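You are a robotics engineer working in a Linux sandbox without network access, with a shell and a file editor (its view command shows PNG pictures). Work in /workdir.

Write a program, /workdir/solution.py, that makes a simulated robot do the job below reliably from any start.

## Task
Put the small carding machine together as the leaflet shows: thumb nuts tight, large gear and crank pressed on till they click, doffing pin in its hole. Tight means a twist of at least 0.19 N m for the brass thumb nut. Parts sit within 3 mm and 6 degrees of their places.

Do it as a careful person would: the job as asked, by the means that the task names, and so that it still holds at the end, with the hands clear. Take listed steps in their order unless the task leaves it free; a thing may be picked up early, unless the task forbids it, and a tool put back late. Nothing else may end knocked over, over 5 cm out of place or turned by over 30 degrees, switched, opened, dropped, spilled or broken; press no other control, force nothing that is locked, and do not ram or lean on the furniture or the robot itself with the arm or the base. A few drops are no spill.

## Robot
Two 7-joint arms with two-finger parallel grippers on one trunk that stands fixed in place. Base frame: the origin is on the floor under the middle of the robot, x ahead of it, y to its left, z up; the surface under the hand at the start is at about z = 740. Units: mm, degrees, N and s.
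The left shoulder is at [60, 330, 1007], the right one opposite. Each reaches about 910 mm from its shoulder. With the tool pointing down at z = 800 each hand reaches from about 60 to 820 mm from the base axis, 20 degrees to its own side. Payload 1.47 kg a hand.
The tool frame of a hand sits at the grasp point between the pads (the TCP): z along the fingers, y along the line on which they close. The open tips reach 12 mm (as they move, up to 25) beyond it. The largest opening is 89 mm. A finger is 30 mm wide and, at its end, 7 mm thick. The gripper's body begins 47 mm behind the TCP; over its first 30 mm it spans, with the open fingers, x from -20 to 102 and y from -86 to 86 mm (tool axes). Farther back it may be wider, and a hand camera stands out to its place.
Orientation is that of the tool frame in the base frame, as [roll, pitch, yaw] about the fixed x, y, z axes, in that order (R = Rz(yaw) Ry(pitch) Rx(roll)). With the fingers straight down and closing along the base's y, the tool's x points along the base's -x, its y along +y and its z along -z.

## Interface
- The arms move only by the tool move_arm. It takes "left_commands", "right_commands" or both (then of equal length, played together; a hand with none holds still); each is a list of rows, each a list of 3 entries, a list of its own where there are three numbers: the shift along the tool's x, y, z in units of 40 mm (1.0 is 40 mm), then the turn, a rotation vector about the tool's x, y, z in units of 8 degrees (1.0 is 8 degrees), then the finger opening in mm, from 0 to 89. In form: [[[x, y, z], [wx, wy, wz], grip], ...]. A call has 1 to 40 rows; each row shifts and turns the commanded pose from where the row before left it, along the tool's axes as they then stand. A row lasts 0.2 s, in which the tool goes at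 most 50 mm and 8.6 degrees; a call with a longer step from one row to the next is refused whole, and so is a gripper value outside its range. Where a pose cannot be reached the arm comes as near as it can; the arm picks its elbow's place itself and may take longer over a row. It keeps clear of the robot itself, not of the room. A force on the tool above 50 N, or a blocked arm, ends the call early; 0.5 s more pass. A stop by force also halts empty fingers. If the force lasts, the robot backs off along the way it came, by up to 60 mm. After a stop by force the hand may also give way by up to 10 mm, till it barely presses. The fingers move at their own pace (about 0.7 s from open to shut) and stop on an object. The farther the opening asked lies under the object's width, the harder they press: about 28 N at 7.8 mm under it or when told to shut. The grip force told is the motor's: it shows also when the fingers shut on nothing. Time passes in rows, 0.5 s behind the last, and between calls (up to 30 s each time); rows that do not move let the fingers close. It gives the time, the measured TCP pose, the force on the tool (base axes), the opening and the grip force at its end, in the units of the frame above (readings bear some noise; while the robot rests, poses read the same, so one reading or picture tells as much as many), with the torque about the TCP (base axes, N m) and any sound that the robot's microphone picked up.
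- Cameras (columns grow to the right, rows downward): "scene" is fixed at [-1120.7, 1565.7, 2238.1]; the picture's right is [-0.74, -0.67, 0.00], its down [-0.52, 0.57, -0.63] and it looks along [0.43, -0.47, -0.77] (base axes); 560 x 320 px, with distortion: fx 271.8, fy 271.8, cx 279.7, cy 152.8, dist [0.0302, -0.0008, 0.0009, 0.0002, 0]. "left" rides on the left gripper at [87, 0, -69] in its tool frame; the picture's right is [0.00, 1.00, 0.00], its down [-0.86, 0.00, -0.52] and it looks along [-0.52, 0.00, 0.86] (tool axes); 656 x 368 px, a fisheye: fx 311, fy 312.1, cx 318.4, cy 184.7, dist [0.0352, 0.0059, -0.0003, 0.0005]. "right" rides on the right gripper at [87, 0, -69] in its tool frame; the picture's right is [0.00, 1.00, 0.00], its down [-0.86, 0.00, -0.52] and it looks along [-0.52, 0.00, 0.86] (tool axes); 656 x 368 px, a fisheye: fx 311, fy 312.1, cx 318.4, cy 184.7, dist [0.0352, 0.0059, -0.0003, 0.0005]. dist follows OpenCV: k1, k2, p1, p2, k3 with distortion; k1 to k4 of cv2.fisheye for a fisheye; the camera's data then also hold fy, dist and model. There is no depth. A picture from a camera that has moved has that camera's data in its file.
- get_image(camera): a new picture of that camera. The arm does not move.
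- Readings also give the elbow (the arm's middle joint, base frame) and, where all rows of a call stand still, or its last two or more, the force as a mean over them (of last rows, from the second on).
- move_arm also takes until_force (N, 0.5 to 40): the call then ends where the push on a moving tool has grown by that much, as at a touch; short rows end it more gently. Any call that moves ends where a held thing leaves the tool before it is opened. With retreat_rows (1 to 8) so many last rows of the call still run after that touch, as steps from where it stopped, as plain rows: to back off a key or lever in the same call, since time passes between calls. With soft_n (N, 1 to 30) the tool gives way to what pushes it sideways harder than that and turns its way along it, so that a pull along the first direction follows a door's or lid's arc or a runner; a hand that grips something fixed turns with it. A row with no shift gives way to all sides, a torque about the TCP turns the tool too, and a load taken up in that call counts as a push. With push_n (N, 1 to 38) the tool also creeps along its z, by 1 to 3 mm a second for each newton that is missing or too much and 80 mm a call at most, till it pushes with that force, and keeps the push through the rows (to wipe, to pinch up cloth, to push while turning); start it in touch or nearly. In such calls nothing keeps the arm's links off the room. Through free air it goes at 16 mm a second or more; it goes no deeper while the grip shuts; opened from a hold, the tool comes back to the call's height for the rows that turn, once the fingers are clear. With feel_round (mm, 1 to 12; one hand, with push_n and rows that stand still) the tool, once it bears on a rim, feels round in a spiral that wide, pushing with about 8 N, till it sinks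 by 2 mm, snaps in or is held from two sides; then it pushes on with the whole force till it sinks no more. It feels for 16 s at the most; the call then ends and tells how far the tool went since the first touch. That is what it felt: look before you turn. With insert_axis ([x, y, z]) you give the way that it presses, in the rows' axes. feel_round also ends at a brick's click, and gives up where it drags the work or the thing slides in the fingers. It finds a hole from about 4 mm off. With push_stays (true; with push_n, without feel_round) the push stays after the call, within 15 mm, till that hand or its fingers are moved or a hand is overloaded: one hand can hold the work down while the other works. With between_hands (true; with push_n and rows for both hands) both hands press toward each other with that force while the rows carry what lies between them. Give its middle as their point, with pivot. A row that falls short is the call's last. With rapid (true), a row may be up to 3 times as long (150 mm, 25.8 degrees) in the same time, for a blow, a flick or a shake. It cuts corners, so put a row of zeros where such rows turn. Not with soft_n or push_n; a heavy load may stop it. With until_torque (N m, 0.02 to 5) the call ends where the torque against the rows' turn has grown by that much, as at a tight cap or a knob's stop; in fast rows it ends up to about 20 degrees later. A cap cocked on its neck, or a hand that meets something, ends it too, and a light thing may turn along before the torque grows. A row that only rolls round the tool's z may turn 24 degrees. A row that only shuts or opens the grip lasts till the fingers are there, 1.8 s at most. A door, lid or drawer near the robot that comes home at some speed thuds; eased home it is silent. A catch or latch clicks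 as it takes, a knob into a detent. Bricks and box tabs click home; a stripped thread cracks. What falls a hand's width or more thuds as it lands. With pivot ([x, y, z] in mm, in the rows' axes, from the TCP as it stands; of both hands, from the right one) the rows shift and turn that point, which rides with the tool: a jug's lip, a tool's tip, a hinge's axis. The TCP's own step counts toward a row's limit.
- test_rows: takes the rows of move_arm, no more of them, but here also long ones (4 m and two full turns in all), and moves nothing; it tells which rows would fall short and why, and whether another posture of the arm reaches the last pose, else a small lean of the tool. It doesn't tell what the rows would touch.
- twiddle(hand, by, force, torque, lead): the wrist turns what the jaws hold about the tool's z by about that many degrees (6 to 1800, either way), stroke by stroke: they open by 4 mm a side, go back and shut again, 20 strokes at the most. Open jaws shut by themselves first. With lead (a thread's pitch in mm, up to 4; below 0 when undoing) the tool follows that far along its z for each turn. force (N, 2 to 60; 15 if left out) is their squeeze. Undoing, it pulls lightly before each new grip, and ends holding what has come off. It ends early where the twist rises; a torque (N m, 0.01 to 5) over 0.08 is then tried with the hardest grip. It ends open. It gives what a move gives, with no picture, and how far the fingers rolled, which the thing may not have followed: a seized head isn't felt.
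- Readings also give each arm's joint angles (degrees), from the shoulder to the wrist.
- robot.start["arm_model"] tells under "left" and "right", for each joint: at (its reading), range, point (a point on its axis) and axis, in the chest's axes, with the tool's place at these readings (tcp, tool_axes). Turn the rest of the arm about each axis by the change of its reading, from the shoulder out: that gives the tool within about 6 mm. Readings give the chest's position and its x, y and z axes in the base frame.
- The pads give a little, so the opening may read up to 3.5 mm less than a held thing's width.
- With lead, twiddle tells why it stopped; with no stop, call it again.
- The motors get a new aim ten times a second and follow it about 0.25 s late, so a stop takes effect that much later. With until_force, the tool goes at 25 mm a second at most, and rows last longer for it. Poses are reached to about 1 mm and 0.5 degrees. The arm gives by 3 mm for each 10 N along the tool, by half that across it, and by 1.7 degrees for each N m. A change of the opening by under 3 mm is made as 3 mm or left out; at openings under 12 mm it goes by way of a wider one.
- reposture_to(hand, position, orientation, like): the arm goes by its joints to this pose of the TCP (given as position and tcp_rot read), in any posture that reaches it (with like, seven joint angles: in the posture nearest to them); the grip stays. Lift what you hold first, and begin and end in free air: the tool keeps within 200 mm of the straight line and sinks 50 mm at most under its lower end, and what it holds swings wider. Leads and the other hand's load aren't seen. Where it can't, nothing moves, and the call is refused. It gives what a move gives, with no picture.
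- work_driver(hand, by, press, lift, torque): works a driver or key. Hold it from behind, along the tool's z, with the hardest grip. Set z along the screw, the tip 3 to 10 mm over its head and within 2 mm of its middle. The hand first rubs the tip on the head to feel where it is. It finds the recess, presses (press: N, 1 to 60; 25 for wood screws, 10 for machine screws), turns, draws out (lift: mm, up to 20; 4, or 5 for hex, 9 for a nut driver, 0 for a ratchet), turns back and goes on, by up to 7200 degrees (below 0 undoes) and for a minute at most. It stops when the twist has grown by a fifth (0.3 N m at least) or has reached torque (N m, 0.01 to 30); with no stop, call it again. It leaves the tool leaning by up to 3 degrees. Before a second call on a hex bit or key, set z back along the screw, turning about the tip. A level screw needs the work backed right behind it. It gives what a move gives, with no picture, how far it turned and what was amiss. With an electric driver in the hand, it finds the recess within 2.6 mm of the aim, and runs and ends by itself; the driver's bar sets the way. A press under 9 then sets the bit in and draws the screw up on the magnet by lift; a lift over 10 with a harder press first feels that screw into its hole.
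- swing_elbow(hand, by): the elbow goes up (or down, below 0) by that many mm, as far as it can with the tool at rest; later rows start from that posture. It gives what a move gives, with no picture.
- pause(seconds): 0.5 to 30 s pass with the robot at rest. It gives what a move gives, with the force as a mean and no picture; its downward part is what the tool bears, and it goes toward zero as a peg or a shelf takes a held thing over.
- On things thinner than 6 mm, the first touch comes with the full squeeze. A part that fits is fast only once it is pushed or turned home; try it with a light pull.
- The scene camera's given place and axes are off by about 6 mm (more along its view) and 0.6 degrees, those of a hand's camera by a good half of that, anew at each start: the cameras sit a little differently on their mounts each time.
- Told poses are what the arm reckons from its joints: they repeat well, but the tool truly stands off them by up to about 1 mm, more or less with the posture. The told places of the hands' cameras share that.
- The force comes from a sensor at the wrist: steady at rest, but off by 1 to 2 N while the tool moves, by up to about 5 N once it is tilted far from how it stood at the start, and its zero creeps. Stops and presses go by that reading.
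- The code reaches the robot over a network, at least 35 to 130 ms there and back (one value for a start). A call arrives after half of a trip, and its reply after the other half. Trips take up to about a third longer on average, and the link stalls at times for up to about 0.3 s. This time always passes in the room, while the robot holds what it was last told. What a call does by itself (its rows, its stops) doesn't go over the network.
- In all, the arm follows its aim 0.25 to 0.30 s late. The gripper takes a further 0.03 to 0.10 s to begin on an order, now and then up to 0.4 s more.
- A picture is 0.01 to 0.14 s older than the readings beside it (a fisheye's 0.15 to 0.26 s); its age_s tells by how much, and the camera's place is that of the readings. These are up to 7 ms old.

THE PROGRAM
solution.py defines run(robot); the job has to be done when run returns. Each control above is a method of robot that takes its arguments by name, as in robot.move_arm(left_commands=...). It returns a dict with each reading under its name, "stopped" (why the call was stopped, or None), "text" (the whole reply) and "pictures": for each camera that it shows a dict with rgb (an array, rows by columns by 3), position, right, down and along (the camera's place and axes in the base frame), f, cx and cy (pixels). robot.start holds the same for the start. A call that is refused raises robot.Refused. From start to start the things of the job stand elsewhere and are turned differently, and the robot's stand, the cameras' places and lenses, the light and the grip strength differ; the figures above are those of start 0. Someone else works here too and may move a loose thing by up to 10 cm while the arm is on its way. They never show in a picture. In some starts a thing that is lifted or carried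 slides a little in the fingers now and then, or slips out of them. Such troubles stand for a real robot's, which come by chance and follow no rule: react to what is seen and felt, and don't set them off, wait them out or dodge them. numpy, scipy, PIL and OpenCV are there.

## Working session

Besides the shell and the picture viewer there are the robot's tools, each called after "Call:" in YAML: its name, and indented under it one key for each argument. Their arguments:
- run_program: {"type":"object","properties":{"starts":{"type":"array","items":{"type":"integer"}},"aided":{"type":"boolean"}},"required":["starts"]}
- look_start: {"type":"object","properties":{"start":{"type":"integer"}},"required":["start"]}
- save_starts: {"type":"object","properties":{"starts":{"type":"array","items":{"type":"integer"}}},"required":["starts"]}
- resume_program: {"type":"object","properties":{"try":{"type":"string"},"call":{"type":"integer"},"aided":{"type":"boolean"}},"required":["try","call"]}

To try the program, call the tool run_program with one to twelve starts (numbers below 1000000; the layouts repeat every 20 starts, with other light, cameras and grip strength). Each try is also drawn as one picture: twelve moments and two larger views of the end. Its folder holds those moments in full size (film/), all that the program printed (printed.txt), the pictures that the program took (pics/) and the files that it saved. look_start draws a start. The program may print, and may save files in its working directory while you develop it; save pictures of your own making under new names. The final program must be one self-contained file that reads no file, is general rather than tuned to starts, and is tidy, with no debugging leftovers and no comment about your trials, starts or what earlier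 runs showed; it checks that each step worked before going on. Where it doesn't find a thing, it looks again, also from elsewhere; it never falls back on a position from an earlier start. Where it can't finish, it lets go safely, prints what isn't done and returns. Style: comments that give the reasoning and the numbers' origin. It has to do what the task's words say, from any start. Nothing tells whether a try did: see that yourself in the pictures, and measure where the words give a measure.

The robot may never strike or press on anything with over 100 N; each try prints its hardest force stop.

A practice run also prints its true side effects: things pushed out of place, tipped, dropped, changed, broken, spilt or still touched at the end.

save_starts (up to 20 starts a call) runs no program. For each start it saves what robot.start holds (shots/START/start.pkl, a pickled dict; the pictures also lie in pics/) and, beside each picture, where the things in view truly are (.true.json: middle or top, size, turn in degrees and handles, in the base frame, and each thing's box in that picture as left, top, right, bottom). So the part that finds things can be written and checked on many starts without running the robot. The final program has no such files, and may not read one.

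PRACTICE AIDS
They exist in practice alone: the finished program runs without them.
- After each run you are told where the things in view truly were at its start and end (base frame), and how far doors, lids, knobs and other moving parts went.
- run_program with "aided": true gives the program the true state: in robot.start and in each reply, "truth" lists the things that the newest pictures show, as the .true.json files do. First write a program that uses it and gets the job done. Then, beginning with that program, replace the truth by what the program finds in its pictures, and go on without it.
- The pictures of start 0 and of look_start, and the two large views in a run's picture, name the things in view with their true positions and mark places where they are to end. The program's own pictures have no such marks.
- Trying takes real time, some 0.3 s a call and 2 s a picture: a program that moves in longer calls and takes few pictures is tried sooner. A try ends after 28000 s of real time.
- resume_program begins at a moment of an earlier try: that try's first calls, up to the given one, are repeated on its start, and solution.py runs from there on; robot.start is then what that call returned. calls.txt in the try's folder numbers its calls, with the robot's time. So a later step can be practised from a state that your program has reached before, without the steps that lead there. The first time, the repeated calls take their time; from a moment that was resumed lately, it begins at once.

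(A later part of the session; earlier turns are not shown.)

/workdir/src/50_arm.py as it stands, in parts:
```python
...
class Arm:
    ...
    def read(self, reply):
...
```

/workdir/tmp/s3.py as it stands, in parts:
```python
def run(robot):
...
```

```bash
cd /workdir && cat tmp/o1 tmp/o2; ps aux | grep p.py | head -3; pkill -f tmp/p.py; cat > tmp/prof.py <<'E'
import cProfile,pstats,sys,signal
sys.argv=['x','0']
def h(*a): raise SystemExit
signal.signal(signal.SIGALRM,h); signal.alarm(60)
cProfile.run(open('tmp/p.py').read(),'tmp/prof')
pstats.Stats('tmp/prof').sort_stats('cumtime').print_stats(22)
E
OMP_NUM_THREADS=1 python3 tmp/prof.py | cut -c1-150 | grep -v '^$'
```

```text
0 bll0 blr0 bll0 bll3 pal4 drr5 ror2 ral0 ral0 nur1 nul1 nul1 nul2 smr2 lar2 crr4 pol0 pol0 brl0 pil0 32
1 bll0 bll0 bll0 bll2 pal3 drr5 ror2 ral0 ral0 nul0 nul0 nul0 NU[t19 l 7>15 410,595 18s] smr2 lar2 CR[t2 r 2>0 471,183 73s] pol0 pol0 brl0 pil0 127
2 bll0 bll0 blr0 bll1 pal3 drr5 ror2 ral0 ral0 nul1 nul2 nul0 nul3 smr2 lar2 crr4 pol0 pol0 brl0 pil0 32
3 blr0 bll0 bll1 blr2 pal4 drr3 ror2 ral0 ral1 nur0 nur0 NU[t3 l 17>15 365,500 14s] NU[t3 r 18>15 285,140 20s] smr2 lar3 CR[t0 r 15>15 397,-439 25s] pol0 pol0 brl0 pir0 93
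4 blr0 bll2 blr2 bll3 pal4 drr6 ror2 ral2 ral0 nur0 nul1 nul0 NU[t5 l 5>0 450,-235 13s] smr2 lar2 crr4 por0 pol0 brl0 pir0 42
5 bll1 bll3 bll3 bll5 pal4 drr5 ror2 ral0 ral0 nul0 nul1 nul1 NU[t42 r 23>45 415,235 21s] smr2 lar2 CR[t89 NONE 7s] pol0 pol0 brl0 pil0 50
6 blr0 bll0 blr1 BL[t0 l 0>0 440,465 25s] pal4 drr5 ror2 ral0 ral0 nul1 nul1 nul2 nur3 smr2 lar2 crr6 pol0 pol0 brl0 pir0 56
7 bll0 bll0 bll2 bll3 pal4 drr5 ror2 ral0 ral0 nur0 nul1 nul1 nul3 smr2 lar2 crr6 pol0 pol0 brl0 pil0 29
8 bll0 bll1 bll3 BL[t2 r 29>30 310,205 14s] pal4 drr4 ror2 ral2 ral0 nul1 nul1 nul3 nur5 smr2 lar3 crr8 pol0 pol0 brl0 pil0 41
10 bll0 bll0 bll3 BL[t179 NONE 9s] pal4 drr5 ror2 ral0 rar1 nul0 nul1 nul1 NU[t48 l 8>45 660,545 11s] smr2 lar2 CR[t91 NONE 5s] pol0 pol0 brl0 pil0 51
11 blr0 bll0 bll0 bll1 pal4 drr5 ror2 ral0 RA[t24 NONE 3s] nul1 nul1 nul1 nul1 smr2 lar2 crr5 pol0 pol0 brl0 pil0 33
12 blr0 bll0 bll0 blr1 pal3 drr6 ror2 ral0 ral0 nul0 nul2 nul7 NU[t49 l 10>45 560,-260 17s] smr2 lar2 crr3 por1 pol0 brl1 pil0 55
13 bll0 bll0 blr2 bll3 pal3 drr5 ror2 ral0 ral0 nul0 nul1 nur3 NU[t25 l 10>15 470,450 26s] smr2 lar2 crr4 pol0 pol0 brl0 pil0 68
14 bll0 blr0 bll0 bll1 pal4 drr5 ror2 ral0 ral0 nur0 nul1 nul1 nur3 smr2 lar2 crr4 pol0 pol0 brl0 pil0 34
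15 bll0 blr0 bll0 bll3 pal4 drr5 ror2 ral0 ral0 nul2 nul3 nur4 nur4 smr2 lar2 crr5 pol0 pol0 brl0 pil0 46
16 blr0 bll0 bll0 BL[t1 l 1>0 520,415 13s] pal3 drr6 ror2 ral0 ral0 nul0 nul2 nul0 nur5 smr2 lar2 crr3 por2 pol0 brl1 pil0 55
17 bll0 bll0 bll0 bll1 pal4 drr5 ror2 ral0 ral0 nul1 nul1 nul1 nur4 smr2 lar2 crr4 pol0 pol0 brl0 pil0 28
18 blr0 blr0 blr3 bll3 pal4 drr5 ror2 ral0 ral0 nur0 nur0 nul3 nur3 smr2 lar2 crr5 por0 pol0 brl0 pir0 49
19 bll0 bll1 bll3 BL[t0 r 15>15 325,255 7s] pal4 drr4 ror2 ral0 ral0 nul3 NU[t0 l 15>15 405,255 9s] NU[t2 l 17>15 405,255 11s] NU[t1 l 14>15 405,255 13s] smr3 lar2 crr6 pol0 pol0 brl0 pil0 61
agent     4836  0.0  0.0   4320  2660 ?        S    17:38   0:00 grep p.py
0 bll0 blr0 bll0 bll3 pal4 drr5 ror2 ral0 ral0 nur1 nul1 nul1 nul2 smr2 lar2 crr4 pol0 pol0 brl0 pil0 39
Fri Jan  1 17:39:33 2027    tmp/prof
         50838892 function calls (50814664 primitive calls) in 39.784 seconds
   Ordered by: cumulative time
   List reduced from 2289 to 22 due to restriction <22>
   ncalls  tottime  percall  cumtime  percall filename:lineno(function)
    383/1    0.007    0.000   39.851   39.851 {built-in method builtins.exec}
       34    0.023    0.001   38.795    1.141 all:1142(plan_direct)
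       34    0.609    0.018   38.770    1.140 all:1095(plan)
    27818    0.167    0.000   21.800    0.001 all:1045(strain)
    27818    2.541    0.000   21.248    0.001 all:891(posture)
   257704    0.455    0.000   19.265    0.000 all:1101(remembered)
       34    0.007    0.000   14.537    0.428 all:1003(cheapest)
     5590    0.009    0.000   14.444    0.003 all:1134(further)
28265/18983    0.008    0.000   14.385    0.001 {built-in method builtins.min}
     2307    0.014    0.000   14.343    0.006 all:1058(hand_room)
     2307    0.013    0.000   14.321    0.006 all:1054(space)
     2307    0.662    0.000   14.195    0.006 all:261(clearance)
   252750    0.222    0.000   13.934    0.000 all:1107(put_strain)
     7983    0.025    0.000   12.781    0.002 all:1108(<lambda>)
    63814    7.994    0.000   12.071    0.000 all:174(distance)
      484    0.003    0.000    8.869    0.018 all:1117(pick_cost)
     1936    0.011    0.000    8.862    0.005 all:1120(<genexpr>)
     4954    0.013    0.000    5.566    0.001 all:1111(put_cost)
      285    0.003    0.000    5.528    0.019 all:1113(<lambda>)
     1140    0.004    0.000    5.517    0.005 all:1113(<genexpr>)
```

```bash
cd /workdir; ls; wc -l src/*
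```

```text
dev
pics
runs
shots
solution.py
src
start0
tmp
  105 src/10_geometry.py
  166 src/20_shapes.py
   38 src/25_parts.py
   66 src/27_kinds.py
  244 src/30_pictures.py
  117 src/35_search.py
   38 src/40_room.py
   74 src/45_grasps.py
  138 src/50_arm.py
  211 src/60_bench.py
 1197 total
```

```bash
cd /workdir; cat src/10_geometry.py src/20_shapes.py src/25_parts.py
```

```text
import collections
import functools
import itertools

import cv2
import numpy as np
from scipy.spatial.transform import Rotation

# ----------------------------------------------------------------------------
# Poses are 4 x 4 matrices in mm; angles are in degrees.
# ----------------------------------------------------------------------------

X, Y, Z = np.eye(3)
TABLE = 740.0


def pose(place=(0, 0, 0), axes=None):
    T = np.eye(4)
    T[:3, 3] = place
    if axes is not None:
        T[:3, :3] = axes
    return T


def shift(x=0.0, y=0.0, z=0.0):
    return pose((x, y, z))


def turn(axis, angle):
    return pose(axes=cv2.Rodrigues(np.radians(angle) * np.asarray(axis, float))[0])


def inverse(T):
    return pose(-T[:3, :3].T @ T[:3, 3], T[:3, :3].T)


def apply(T, points):
    return np.asarray(points, float) @ T[:3, :3].T + T[:3, 3]


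def unit(v):
    v = np.asarray(v, float)
    return v / (np.linalg.norm(v, axis=-1, keepdims=True) + 1e-12)


def moved(T, by):
    """T displaced by a vector in the base frame."""
    return pose(T[:3, 3] + by, T[:3, :3])


def nudge(x):
    """The pose of a shift x[:3] and a rotation vector x[3:]."""
    return pose(x[:3], cv2.Rodrigues(np.radians(np.asarray(x[3:6], float)))[0])


def rotation_vector(T):
    return Rotation.from_matrix(T[:3, :3]).as_rotvec(degrees=True)


def gap(A, B):
    """Distance and angle between two poses."""
    return np.linalg.norm(A[:3, 3] - B[:3, 3]), np.linalg.norm(rotation_vector(inverse(A) @ B))


def angle_between(a, b):
    return np.degrees(np.arccos(np.clip(unit(a) @ unit(b), -1, 1)))


def angle_about(axis, a, b):
    """The turn about axis that takes a to b."""
    return np.degrees(np.arctan2(np.cross(a, b) @ axis, a @ b - (a @ axis) * (b @ axis)))


def between(A, B, share):
    return pose(A[:3, 3] + (B - A)[:3, 3] * share, (A @ turn(rotation_vector(inverse(A) @ B), share))[:3, :3])


def heading(v):
    return np.degrees(np.arctan2(v[1], v[0]))


def wrap(angle):
    return (angle + 180) % 360 - 180


def swing(a, b):
    """The smallest turn that takes direction a to direction b."""
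    axis = np.cross(a, b)
    if np.linalg.norm(axis) < 1e-9:
        axis = np.cross(a, X if abs(unit(a)[0]) < 0.9 else Y)
    return turn(unit(axis), angle_between(a, b))


def standing(x, y, z, yaw=0.0):
    return shift(x, y, z) @ turn(Z, yaw)


DOWN = turn(Y, 180)


def down(x, y, z, yaw=0.0):
    """A tool pose with the fingers down, closing along y turned by yaw; the camera looks along yaw."""
    return standing(x, y, z, yaw) @ DOWN


# ----------------------------------------------------------------------------
# Shapes: unions of boxes and of rods along z. They give the edges that are
# matched in pictures, tell what hides what, and keep the hands off things.
# ----------------------------------------------------------------------------

class Shape:
    def __init__(self, boxes=(), rods=(), holes=(), step=2.5):
        """boxes: (x0, x1, y0, y1, z0, z1); rods: (x, y, radius, z0, z1);
        holes: (x, y, radius, z) of their mouths; step: between the points on edges."""
        self.boxes = np.sort(np.array(boxes, float).reshape(-1, 3, 2), axis=2)
        self.rods = np.array(rods, float).reshape(-1, 5)
        self.holes = np.array(holes, float).reshape(-1, 4)
        self.step = step
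        around = [[(x - r, x + r), (y - r, y + r), (z0, z1)] for x, y, r, z0, z1 in self.rods]
        self.bounds = np.concatenate([self.boxes, np.array(around).reshape(-1, 3, 2)])
        self.low, self.high = self.bounds[..., 0].min(0), self.bounds[..., 1].max(0)
        self.middle = (self.low + self.high) / 2
        self.radius = np.linalg.norm(self.high - self.low) / 2
        self.corners = np.array([c for bound in self.bounds for c in itertools.product(*bound)])

    def _along(self, a, b):
        n = max(2, int(np.linalg.norm(np.subtract(b, a)) / self.step + 0.37))
        return np.asarray(a, float) + (np.arange(n)[:, None] + 0.5) / n * np.subtract(b, a)

    def _ring(self, x, y, r, z):
        n = max(12, int(2 * np.pi * r / self.step))
        t = np.arange(n) * 2 * np.pi / n
        out = np.stack([np.cos(t), np.sin(t), 0 * t], 1)
        return out * r + (x, y, z), out

    def edges(self):
        found = []

        def add_if_creased(points, u, v):
            # At a crease, one or three of the four quadrants round the edge are solid.
            solid = sum(self.distance(points + 0.2 * (i * u + j * v)) < 0 for i in (-1, 1) for j in (-1, 1))
            found.append(np.hstack([points, np.cross(u, v) + 0 * points])[solid % 2 == 1])

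        for box in self.boxes:
            for k in range(3):
                u, v = (k + 1) % 3, (k + 2) % 3
                for at_u, at_v in itertools.product(box[u], box[v]):
                    ends = np.zeros((2, 3))
                    ends[:, k], ends[:, u], ends[:, v] = box[k], at_u, at_v
                    add_if_creased(self._along(*ends), np.eye(3)[u], np.eye(3)[v])
        for x, y, r, z0, z1 in self.rods:
            for z in (z0, z1):
                add_if_creased(*self._ring(x, y, r, z), Z)
        for hole in self.holes:
            points, out = self._ring(*hole)
            found.append(np.hstack([points, np.cross(Z, out)]))
        return np.concatenate(found)

    def skin(self):
        """Points all over the surface, some 4 mm apart."""
        def spread(a, b):
            return np.linspace(a, b, int((b - a) / 4 + 0.37) + 2)
        points = [np.stack(np.meshgrid(*[spread(*side) for side in box]), -1).reshape(-1, 3) for box in self.boxes]
        for x, y, r, z0, z1 in self.rods:
            for z in spread(z0, z1):
                for radius in (spread(0, r) if z in (z0, z1) else [r]):
                    t = np.linspace(0, 2 * np.pi, int(radius * np.pi / 2) + 7)[1:]
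                    points.append(np.stack([x + radius * np.cos(t), y + radius * np.sin(t), z + 0 * t], 1))
        points = np.concatenate(points)
        return points[self.distance(points) > -0.1]

    def distance(self, points):
        """Distance of points from the surface; below zero inside."""
        p = np.ascontiguousarray(np.transpose(points))
        beyond = [np.maximum(box[:, :1] - p, p - box[:, 1:]) for box in self.boxes]
        beyond += [np.array([np.hypot(p[0] - x, p[1] - y) - r, np.maximum(z0 - p[2], p[2] - z1)])
                   for x, y, r, z0, z1 in self.rods]
        return np.min([np.sqrt((np.maximum(d, 0) ** 2).sum(0)) + np.minimum(d.max(0), 0) for d in beyond], 0)

    def hides(self, points, eye, grow=-0.15):
        """Which points lie behind this shape (grown by so much), as seen from eye."""
        hidden = np.zeros(len(points), bool)
        p = np.ascontiguousarray(points.T)
        d = eye[:, None] - p
        d[np.abs(d) < 1e-9] = 1e-9
        for box in self.boxes:
            a, b = (box[:, :1] - grow - p) / d, (box[:, 1:] + grow - p) / d
            hidden |= np.maximum(np.minimum(a, b).max(0), 0) < np.minimum(np.maximum(a, b).min(0), 1)
        flat = d[0] ** 2 + d[1] ** 2
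        for x, y, r, z0, z1 in self.rods:
            u, v = p[0] - x, p[1] - y
            mid = -(u * d[0] + v * d[1]) / flat
            half = np.sqrt(np.maximum(mid ** 2 - (u ** 2 + v ** 2 - (r + grow) ** 2) / flat, 0))
            a, b = (z0 - grow - p[2]) / d[2], (z1 + grow - p[2]) / d[2]
            hidden |= (np.maximum(np.maximum(np.minimum(a, b), mid - half), 0)
                       < np.minimum(np.minimum(np.maximum(a, b), mid + half), 1))
        return hidden

    def outline(self, eye):
        """Rows of (point, direction) along all edges and all rods' sides, as seen from eye."""
        found = [self.edges]
        for x, y, r, z0, z1 in self.rods:
            far = np.hypot(eye[0] - x, eye[1] - y)
            if far > 1.5 * r:
                toward = np.array([eye[0] - x, eye[1] - y, 0]) / far
                for side in (-1, 1):
                    out = toward * r / far + side * np.cross(Z, toward) * np.sqrt(1 - (r / far) ** 2)
                    points = self._along((x, y, z0), (x, y, z1)) + r * out
                    found.append(np.hstack([points, Z + 0 * points]))
        return np.concatenate(found)


def mirrored(boxes, axis):
    """The boxes and their mirror images along one axis."""
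    sign = np.ones(6)
    sign[2 * axis:2 * axis + 2] = -1
    return [*boxes, *(np.array(box) * sign for box in boxes)]


def finger_tip(width):
    """How far the tips reach beyond the TCP. They swing on links 55 mm long, which gives the
    12 mm at the full opening and the 25 mm at most that the robot's data name."""
    return np.sqrt(55 ** 2 - (width / 2 - 9) ** 2) - 30


@functools.lru_cache(maxsize=None)
def hand_shape(width, whole=True):
    """The hand in the tool frame at a given opening, measured with the other hand's camera.
    Unless whole, only what its own camera can see: fingers, links (as steps) and palm."""
    tip, inner = finger_tip(width), width / 2
    finger = [(-15, 15, inner, inner + 7, tip - 44, tip), (-10, 10, inner, inner + 14, tip - 44, tip - 8),
              (-16, 16, inner, inner + 16, -50, tip - 42)]
    joint, knuckle = np.array([inner + 16, tip - 42]), np.array([55 + 0.36 * width, -35 - 0.38 * width])
    for k in (1, 2, 3):
        out, back = joint + (knuckle - joint) * (k / 3, (k - 0.8) / 3)
        finger.append((-12, 12, inner, out, -80, back))
    body = [(-22, 22, -52, 52, -80, -47)]
    if whole:
        body += [(-37, 37, -52, 52, -160, -70), (72, 112, -18, 18, -105, -66), (37, 90, -8, 8, -135, -90),
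                 (-60, -30, -20, 20, -130, -78), (-50, 50, -50, 50, -290, -160)]
    return Shape(mirrored(finger, 1) + body)


class Thing:
    def __init__(self, shape, T, kind=None, worth=0.0):
        self.shape, self.T, self.kind = shape, T, kind
        self.worth = worth  # how well the pictures bore it out
        self.seat = None  # its pose in the frame, once it is built in

    @property
    def middle(self):
        return apply(self.T, self.shape.middle)

    @property
    def top(self):
        return apply(self.T, self.shape.skin)[:, 2].max()


def clearance(shape, T, things, enough=10.0):
    """The least distance between a shape at T and the things, up to enough."""
    least, back = enough, inverse(T)
    for thing in things:
        if shape.distance(apply(back, [thing.middle]))[0] < thing.shape.radius + least:
            points = apply(back @ thing.T, thing.shape.skin)
            points = points[((points > shape.low - least) & (points < shape.high + least)).all(1)]
            least = min(least, shape.distance(points).min(initial=least))
    return least


# ----------------------------------------------------------------------------
# The kit, measured from pictures. The frame's x runs from the pan's end to the
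# drum's, the gears go on its -y side, and its z starts at the table. Round
# parts have their axis along z; the others have their origin under their middle.
# ----------------------------------------------------------------------------

WALL_Y, WALL_TOP, ROLLER_X, DRUM_X, SHAFT_Z = 61.0, 84.3, -19.0, 60.0, 78.0
STUDS_X, STUD_TOP, PIN_X, RAIL_TOP = (-99.0, 140.0), 105.3, -143.0, 96.3

FRAME = Shape(
    mirrored([(-159.7, 159.7, 52, 69.8, 0, 62.2), (-159.7, -31.5, 52, 69.8, 62.2, WALL_TOP),
              (-6.4, 47.4, 52, 69.8, 62.2, WALL_TOP), (72.5, 159.7, 52, 69.8, 62.2, WALL_TOP)], 1)
    + [(-159.7, -147, -52, 52, 8.6, 60.3), (-147, -135, -52, 52, 8.6, 50.2), (-60, -47, -52, 52, 25, 50.2),
       (-47, -43, -52, 52, 25, 53.3), (138, 158, -52, 52, 8.6, 35.3), (-159.7, 159.7, -52, 52, 6, 8.6)],
    [(x, y, 2.5, WALL_TOP, STUD_TOP) for x in STUDS_X for y in (-WALL_Y, WALL_Y)],
    [(PIN_X, WALL_Y, 2.8, WALL_TOP)], step=6)
TRAY = Shape([(-170, 170, -130, 130, 0, 6)] + mirrored([(166, 170, -130, 130, 6, 12.5)], 0)
             + mirrored([(-170, 170, 126, 130, 6, 12.5)], 1), step=10)
RACK = Shape([(-12, 12, -51, 51, 0, 24.4)], step=4)
BLOCK = Shape([(-12, 12, -12.4, 12.4, 0, 9.3)] + mirrored(mirrored(
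    [(6, 12, 0, 12.4, 9.3, 22), (12, 15.9, 9.5, 12.4, 0, 22)], 1), 0), step=2)
PAN = Shape([(-49, 49, -50.8, 50.8, 0, 2.8), (-49, -46.2, -50.8, 50.8, 2.8, 42)]
            + mirrored([(-46.2, 30, 49, 50.8, 2.8, 14.2)], 1), step=4)
ROLLER = Shape(rods=[(0, 0, 18, -45, 45), (0, 0, 4.4, -79, 75), (0, 0, 3.8, 75, 93)], step=3)
DRUM = Shape(rods=[(0, 0, 49.5, -45, 45), (0, 0, 4.4, -79, 75), (0, 0, 3.8, 75, 108)], step=4)
RAIL = Shape([(-131, 131, -8.8, 8.8, 0, 12)], holes=[
    (s * x, 0, r, z) for s in (-1, 1) for x, r in ((119.5, 3.5), (39.5, 4.2)) for z in (0, 12)], step=4)
NUT = Shape(rods=[(0, 0, 12.5, 6.6, 18), (0, 0, 7.2, 0, 6.6)], holes=[(0, 0, 3.2, 0), (0, 0, 3.2, 18)], step=2)
SMALL_GEAR = Shape(rods=[(0, 0, 19.4, 0, 8), (0, 0, 10.6, 8, 17.8)], holes=[(0, 0, 4, 0), (0, 0, 4, 17.8)], step=2)
LARGE_GEAR = Shape(rods=[(0, 0, 60.4, 0, 8), (0, 0, 12.7, 8, 27.7)], holes=[(0, 0, 4, 0), (0, 0, 4, 27.7)], step=3)
CRANK = Shape([(0, 60, -7.1, 7.1, 0, 6)], [(0, 0, 11.8, 0, 15.8), (52, 0, 8, 10, 55)],
              [(0, 0, 4, 0), (0, 0, 4, 15.8)], step=2)
POST = Shape(rods=[(0, 0, 6.9, 10.5, 60), (0, 0, 3.4, 0, 70)], step=2)
BRUSH = Shape([(-11, 11, -74, 74, 13, 26), (-7, 7, -45, 45, 0, 13)],
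              holes=[(0, y, 4.5, z) for y in (-WALL_Y, WALL_Y) for z in (13, 26)], step=3)
PIN = Shape(rods=[(0, 0, 2.5, 0, 58), (0, 0, 6.7, 58, 80), (0, 0, 8.3, 80, 118)], step=2.5)
```

```bash
cd /workdir; cat src/27_kinds.py src/30_pictures.py
```

```text
# A surface's ranges of hue (degrees: 0 is red, 90 yellow), saturation and lightness (natural logs
# of channel ratios), after the cast of camera and light is taken out by the table's colour.
Paint = collections.namedtuple("Paint", "hue saturation lightness")
ANY_HUE = (-180, 180)
GREEN = Paint((115, 150), (0.08, 0.2), (-0.6, 0.4))
BRONZE = Paint((45, 63), (0.4, 1.7), (-1.3, 0.4))
BRASS = Paint((69, 95), (0.25, 1.5), (-0.9, 1))
WOOD = Paint((50, 65), (0.25, 0.9), (-0.9, 0.5))
BROWN = Paint((30, 46), (0.18, 0.55), (-1.2, 0.1))
ORANGE = Paint((38, 62), (0.7, 2.2), (-1.3, 0.4))
RUST = Paint((29, 39), (0.4, 0.85), (-0.9, 0.2))
RED = Paint((10, 26), (0.45, 1.3), (-1.3, 0.3))
WHITE = Paint(ANY_HUE, (0, 0.1), (0.3, 2))
SLATE = Paint(ANY_HUE, (0, 0.08), (-1, -0.27))
BLACK = Paint(ANY_HUE, (0, 0.4), (-2.5, -0.8))


class Kind:
    """A kind of thing. count: how many there are; sure: a worth in pictures that wrong poses don't
    reach; paint: what it is sought by, and painted the piece that bears it; telling: the piece that
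    shows which way round it lies; rests: the ways it can lie, the usual one first; floors: the heights
    it can lie at (table, a tray's floor, its rim or chocks); period: the turn about z after which it
    looks the same (0 if round); flips: whether it does so upside down."""

    def __init__(self, name, count, shape, sure, paint=None, painted=None, telling=None, rests=(),
                 floors=(0, 6, 13), period=360, flips=False):
        self.name, self.count, self.shape, self.sure, self.floors, self.period = name, count, shape, sure, floors, period
        self.paint, self.painted, self.telling = paint, painted or shape, telling
        self.rests = [moved(R, -Z * apply(R, shape.skin)[:, 2].min()) for R in rests or [np.eye(4)]]
        self.sides = [np.eye(4)] + [pose(shape.middle) @ turn(X, 180) @ pose(-shape.middle)] * flips
        # What lies on its round side is carried without rolling it over.
        step = period or (15 if self.rests[0][2, 2] > 0.5 else 360)
        self.twins = [turn(Z, angle) @ side for angle in range(0, 360, step) for side in self.sides]

    def deviation(self, A, B):
        """Distance and angle between two poses, leaving out turns that change nothing."""
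        distance = np.linalg.norm(apply(A, self.shape.middle) - apply(B, self.shape.middle))
        if self.period:
            return distance, min(gap(A @ S, B)[1] for S in self.twins)
        return distance, min(angle_between((A @ S)[:3, 2], B[:3, 2]) for S in self.sides)


def tipped(axis, *angles):
    return [turn(axis, angle) for angle in angles]


def rod(radius, z0, z1, x=0):
    return Shape(rods=[(x, 0, radius, z0, z1)], step=1.5)


KINDS = {kind.name: kind for kind in [
    Kind("tray", 2, TRAY, 0.42, floors=[0], period=180),
    Kind("frame", 1, FRAME, 0.5, floors=[0]),
    Kind("drum", 1, DRUM, 0.42, RUST, rod(49.5, -45, 45), rod(3.8, 82, 108), tipped(X, 90), [8], 0),
    Kind("large gear", 1, LARGE_GEAR, 0.5, ORANGE, rests=tipped(X, 0, 155), period=0),
    Kind("small gear", 1, SMALL_GEAR, 0.55, ORANGE, rests=tipped(X, 0, 180, 132, 25), period=0),
    Kind("roller", 1, ROLLER, 0.42, SLATE, rod(18, -45, 45), rod(3.8, 81, 93), tipped(X, 90), [8], 0),
    Kind("crank", 1, CRANK, 0.5, WOOD, rod(8, 10, 55, 52), rests=tipped(X, 0, 90, -90), floors=[4]),
    Kind("pan", 1, PAN, 0.5, WHITE, Shape(PAN.boxes[:1])),
    Kind("brush", 1, BRUSH, 0.55, WHITE, Shape(BRUSH.boxes[:1]), rests=tipped(Y, 0, 90, 180), period=180),
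    Kind("rail", 2, RAIL, 0.53, BROWN, rests=tipped(X, 0, 25, 90), period=180, flips=True),
    Kind("rack", 1, RACK, 0.52, WOOD, floors=[6], period=180),
    Kind("pin", 1, PIN, 0.42, RED, rod(7.5, 58, 118), rests=tipped(X, 0, 90), floors=[5], period=0),
    Kind("post", 2, POST, 0.45, BLACK, rod(6.9, 10.5, 60), rests=tipped(X, 0, 90), floors=[20, 3], period=0, flips=True),
    Kind("nut", 4, NUT, 0.57, BRASS, rests=tipped(X, 0, 25, 50, 90, 180), floors=[0, 6], period=0),
    Kind("block", 4, BLOCK, 0.49, BRONZE, rests=tipped(X, 0, 90, 180) + tipped(Y, 90), floors=[0, 6], period=180)]}
# ----------------------------------------------------------------------------
# Pictures, and fitting shapes to the edges in them.
# ----------------------------------------------------------------------------

CLEAR_EDGE = 12.0  # colour change per pixel from which an edge counts in full; grain makes about 3
WIDE_REACH = 30  # pixels: some 20 mm from the usual viewing distance
TABLE_TINT = np.array([-0.07, -0.09, 0.0])  # the table's log(R/G), log(B/G) against those of grey


def tints(rgb):
    """log(R/G), log(B/G) and log(G); the offset keeps grain in dark pixels from counting."""
    red, green, blue = np.moveaxis(np.log(rgb + 8), -1, 0)
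    return np.stack([red - green, blue - green, green], -1)


def table_tint(pictures):
    """The tint of the greenest quarter of what the pictures show between the arms."""
    grid = plan_grid((350, -500), (750, 500), 6, TABLE).reshape(-1, 3)
    seen = np.concatenate([tints(p.sample(p.project(grid[p.shows(grid)])[None])[0]) for p in pictures])
    seen = seen[seen[:, 2] > np.median(seen[:, 2]) - 0.5]
    greenness = -3 * seen[:, 0] - seen[:, 1]
    return np.median(seen[greenness > np.percentile(greenness, 75)], 0)


def plan_grid(low, high, cell, z):
    x, y = np.meshgrid(np.arange(low[0], high[0], cell), np.arange(low[1], high[1], cell), indexing="ij")
    return np.stack([x, y, z + 0 * x], -1)


class Picture:
    def __init__(self, data, tool, width, mount, tint):
        """tool, width: the hand's pose and opening; mount: the true camera in the told one's frame;
        tint: the table's, as this camera shows it."""
        self.rgb = cv2.GaussianBlur(data["rgb"].astype(np.float32), (0, 0), 0.6)
        axes = np.array([data["right"], data["down"], data["along"]], float).T
        self.told = pose(data["position"], Rotation.from_matrix(axes).as_matrix())
        self.focal = np.array([data["f"], data["fy"]])
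        self.centre = np.array([data["cx"], data["cy"]])
        self.dist = data["dist"]
        self.blinds = [Thing(hand_shape(round(width), whole=False), tool)]  # the hand, and then what it carries
        self.tint, self.painted = tint, {}
        self.remount(mount)

    def remount(self, mount):
        self.camera = self.told @ mount
        self.eye = self.camera[:3, 3]

    def _stretch(self, angle):
        k, t = self.dist, angle ** 2
        return 1 + t * (k[0] + t * (k[1] + t * (k[2] + t * k[3])))

    def project(self, points, camera=None):
        camera = self.camera if camera is None else camera
        p = (np.asarray(points, float) - camera[:3, 3]) @ camera[:3, :3]
        r = np.hypot(p[..., 0], p[..., 1]) + 1e-9
        angle = np.minimum(np.arctan2(r, p[..., 2]), 1.6)
        return self.centre + self.focal * p[..., :2] * (angle * self._stretch(angle) / r)[..., None]

    def ray(self, pixels):
        p = (np.asarray(pixels, float) - self.centre) / self.focal
        angle = r = np.linalg.norm(p, axis=-1, keepdims=True) + 1e-9
        for _ in range(6):
            angle = r / self._stretch(angle)
        return np.concatenate([p / r * np.sin(angle), np.cos(angle)], -1) @ self.camera[:3, :3].T

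    def at_height(self, pixels, z):
        ray = self.ray(pixels)
        return self.eye + ray * (z - self.eye[2]) / np.minimum(ray[..., 2:], -1e-3)

    def inside(self, pixels, margin=4):
        """Within the picture, and short of the lens's dark corners."""
        size = np.array(self.rgb.shape[1::-1])
        return (((pixels > margin) & (pixels < size - 1 - margin)).all(-1)
                & (np.linalg.norm((pixels - self.centre) / self.focal, axis=-1) < 1.05))

    def sample(self, pixels, image=None):
        pixels = pixels.astype(np.float32)
        return cv2.remap(self.rgb if image is None else image, pixels[..., 0], pixels[..., 1],
                         cv2.INTER_LINEAR, borderMode=cv2.BORDER_REPLICATE)

    def looks_like(self, paint):
        """For each pixel, how well it goes with this paint, from 0 to 1. Where red is
        overexposed, the surface may be redder than it shows."""
        if paint not in self.painted:
            red, blue, lightness = np.moveaxis(tints(self.rgb) - (self.tint - TABLE_TINT).astype(np.float32), -1, 0)
            red = red + np.float32([0, 0.3, 0.6])[:, None, None] * (self.rgb[..., 0] > 245)
            values = np.degrees(np.arctan2(-blue, red)), np.hypot(red, blue), lightness
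            fades = 6, 0.25 * max(paint.saturation[0], 0.1), 0.12
            beyond = [(value - np.clip(value, *span)) / fade for value, span, fade in zip(values, paint, fades)]
            self.painted[paint] = np.exp(-sum(b ** 2 for b in beyond)).max(0)
        return self.painted[paint]

    def shows(self, points, others=()):
        """Which points are in view: hidden neither by the hand nor by the other things."""
        seen = self.inside(self.project(points))
        rays = unit(points - self.eye)
        for thing in [*self.blinds, *others]:
            way = thing.middle - self.eye
            doubt = seen & (way @ way - (rays @ way) ** 2 < thing.shape.radius ** 2)
            if doubt.any():
                back, grow = inverse(thing.T), 1.0 if thing in self.blinds else -0.15
                seen[doubt] = ~thing.shape.hides(apply(back, points[doubt]), apply(back, self.eye), grow)
        return seen

    def shows_of(self, grid, others=()):
        """The same for a plan grid; every third point each way tells enough."""
        coarse = grid[1::3, 1::3]
        seen = self.shows(coarse.reshape(-1, 3), others).reshape(coarse.shape[:2])
        return cv2.resize(np.float32(seen), grid.shape[1::-1])

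    def outline(self, shape, T, others=()):
        """The shape's edge points in view: their rows in shape.outline, places in the shape's frame,
        pixels, and unit normals in the picture."""
        edges = shape.outline(apply(inverse(T), self.eye))
        rows = np.flatnonzero(self.shows(apply(T, edges[:, :3]), [Thing(shape, T), *others]))
        points = edges[rows, :3]
        pixels = self.project(apply(T, points))
        along = unit(self.project(apply(T, points + 0.1 * edges[rows, 3:])) - pixels)
        return rows, points, pixels, along[:, ::-1] * (1, -1)

    def peaks(self, pixels, normals, reach):
        """Along each normal, in half pixels from -reach to reach: how steep an edge peaks there
        (else 0), and its exact offset."""
        offsets = np.arange(-reach - 1, reach + 1.01, 0.5)
        across = pixels[:, None] + normals[:, None] * offsets[:, None]
        along = (normals[:, ::-1] * (1, -1))[:, None]
        profile = sum(self.sample(across + along * k) for k in (-1, 0, 1)) / 3
        slope = np.linalg.norm(profile[:, 2:] - profile[:, :-2], axis=2)
        before, here, after = slope[:, :-2], slope[:, 1:-1], slope[:, 2:]
        peak = (here >= before) & (here > after)
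        return here * peak, offsets[2:-2] + 0.25 * peak * (before - after) / np.minimum(before - 2 * here + after, -1e-6)

    def find_edges(self, pixels, normals, reach):
        """The offset along each normal of the likeliest edge within reach, and its steepness."""
        steepness, offsets = self.peaks(pixels, normals, reach)
        best = np.arange(len(pixels)), np.argmax(np.sqrt(steepness) * np.exp(-(offsets / reach) ** 2), 1)
        return offsets[best], steepness[best]

    def match(self, pixels, normals, reach):
        """Offsets to the edges, and weights that play down faint and far ones."""
        offsets, steepness = self.find_edges(pixels, normals, reach)
        return offsets, np.minimum(steepness / CLEAR_EDGE, 1) ** 2 / (1 + (3 * offsets / reach) ** 2)


def best_change(peaks, J, slack, x):
    """Search widely for the change of x that puts most edge points on peaks; J tells how each
    point moves with it. Keeps the best guesses and scatters round them, ever more narrowly."""
    random = np.random.default_rng(0)
    pick = random.permutation(len(J))[:500]
    peaks, J = np.minimum(peaks[pick] / CLEAR_EDGE, 1).astype(np.float32) ** 2, J[pick]
    guesses = np.vstack([0 * x, 1.3 * slack * random.normal(size=(2500, len(x))) - x])
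    for blur in (2.5, 2.0, 1.5, 1.2, 1.0, 0.8):
        worth = np.zeros_like(peaks)
        for k in range(-int(4 * blur), int(4 * blur) + 1):
            worth = np.maximum(worth, np.roll(peaks, k, 1) * np.exp(-(k / 2 / blur) ** 2))
        worth[:, [0, -1]] = 0
        column = np.clip(2 * J @ guesses.T + peaks.shape[1] / 2, 0, peaks.shape[1] - 1).astype(int)
        score = np.take_along_axis(worth, column, 1).sum(0) - (((x + guesses) / slack) ** 2).sum(1)
        best = guesses[np.argsort(-score)[:40]]
        scatter = np.linalg.cholesky(np.linalg.inv(J.T @ J / len(J) * (2.5 / blur) ** 2 + np.diag((3 / slack) ** 2)))
        guesses = np.vstack([best, best.repeat(20, 0) + random.normal(size=(800, len(x))) @ scatter.T])
    return best[0]


def align(sightings, x, slack, searches):
    """Change the numbers x, which are expected within slack of zero, till the shapes' edges lie on
    those in the pictures. A sighting is a picture, a shape, its pose as a function of x, and the
    things that may hide it. Gives x and the spread that is left in it."""
    slack = spread = np.maximum(slack, 1e-3)
    for reach in [WIDE_REACH] * searches + [2.5, 2, 1.5]:
        J, found = [], []
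        for picture, shape, place, others in sightings:
            T = place(x)
            _, points, pixels, normals = picture.outline(shape, T, others)
            if len(points):
                varied = np.array([apply(place(x + dx), points) for dx in 1e-3 * np.eye(len(x))])
                J.append(((picture.project(varied) - pixels) * normals).sum(2).T / 1e-3)
                found.append(picture.peaks(pixels, normals, reach)[0] if reach == WIDE_REACH
                             else np.stack(picture.match(pixels, normals, reach), 1))
        if not J:
            break
        J, found = np.concatenate(J), np.concatenate(found)
        if reach == WIDE_REACH:
            x = x + best_change(found, J, slack, x)
        else:
            offsets, weights = found.T
            H = J.T @ (J * weights[:, None]) + np.diag(slack ** -2.0)
            x = x + np.linalg.solve(H, J.T @ (weights * offsets) - x / slack ** 2)
            spread = np.sqrt(np.diag(np.linalg.inv(H)))
    return x, spread


def fit(shape, expected, pictures, slack, pivot=None, others=(), searches=1):
    """The pose near the expected one at which the shape fits the pictures best. slack tells how far
    off it may be: three shifts and three turns in the pivot's frame (else at its middle, in base axes)."""
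    pivot = pose(apply(expected, shape.middle)) if pivot is None else pivot
    local = inverse(pivot) @ expected

    def place(x):
        return pivot @ nudge(x) @ local
    return place(align([(picture, shape, place, others) for picture in pictures], np.zeros(6), slack, searches)[0])


def calibrate(pictures, things, others, searches):
    """Find how a camera truly sits on its mount, from things that stand flat at known heights and
    are seen from all sides. Moves the things and the pictures' cameras; gives the mount."""
    def place(x, k, picture):
        T = things[k].T @ standing(x[6 + 3 * k], x[7 + 3 * k], 0, x[8 + 3 * k])
        return T if picture is None else picture.camera @ inverse(nudge(x)) @ inverse(picture.camera) @ T

    sightings = [(picture, thing.shape, functools.partial(place, k=k, picture=picture),
                  [other for other in others if other is not thing])
                 for k, thing in enumerate(things) for picture in pictures]
    slack = np.r_[2, 2, 4, 0.4, 0.4, 0.4, np.tile((3, 3, 1.5), len(things))]
    x, _ = align(sightings, 0 * slack, slack, searches)
    for k, thing in enumerate(things):
        thing.T = place(x, k, None)
    mount = inverse(pictures[0].told) @ pictures[0].camera @ nudge(x)
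    for picture in pictures:
        picture.remount(mount)
    return mount


def agreement(shape, T, pictures, others=()):
    """The share of the shape's edges in view that the pictures bear out."""
    found = [np.zeros(3)]
    for picture in pictures:
        _, _, pixels, normals = picture.outline(shape, T, others)
        if len(pixels):
            offsets, steepness = picture.find_edges(pixels, normals, 2)
            found.append(np.minimum(steepness / CLEAR_EDGE, 1) * np.exp(-offsets ** 2))
    return np.concatenate(found).mean()


def plan_view(pictures, paint, grid, others=()):
    """For each point of a grid, how well the pictures agree that there is this paint. What lies
    higher or lower falls on other points in each picture, so the geometric mean thins it out;
    one added vote against does the same for points that few pictures show."""
    total, count = np.full(grid.shape[:2], np.log(0.1)), np.ones(grid.shape[:2])
    for picture in pictures:
        seen = picture.shows_of(grid, others)
        total += seen * np.log(0.1 + picture.sample(picture.project(grid), picture.looks_like(paint)))
        count += seen
    return np.exp(total / count) - 0.1
```

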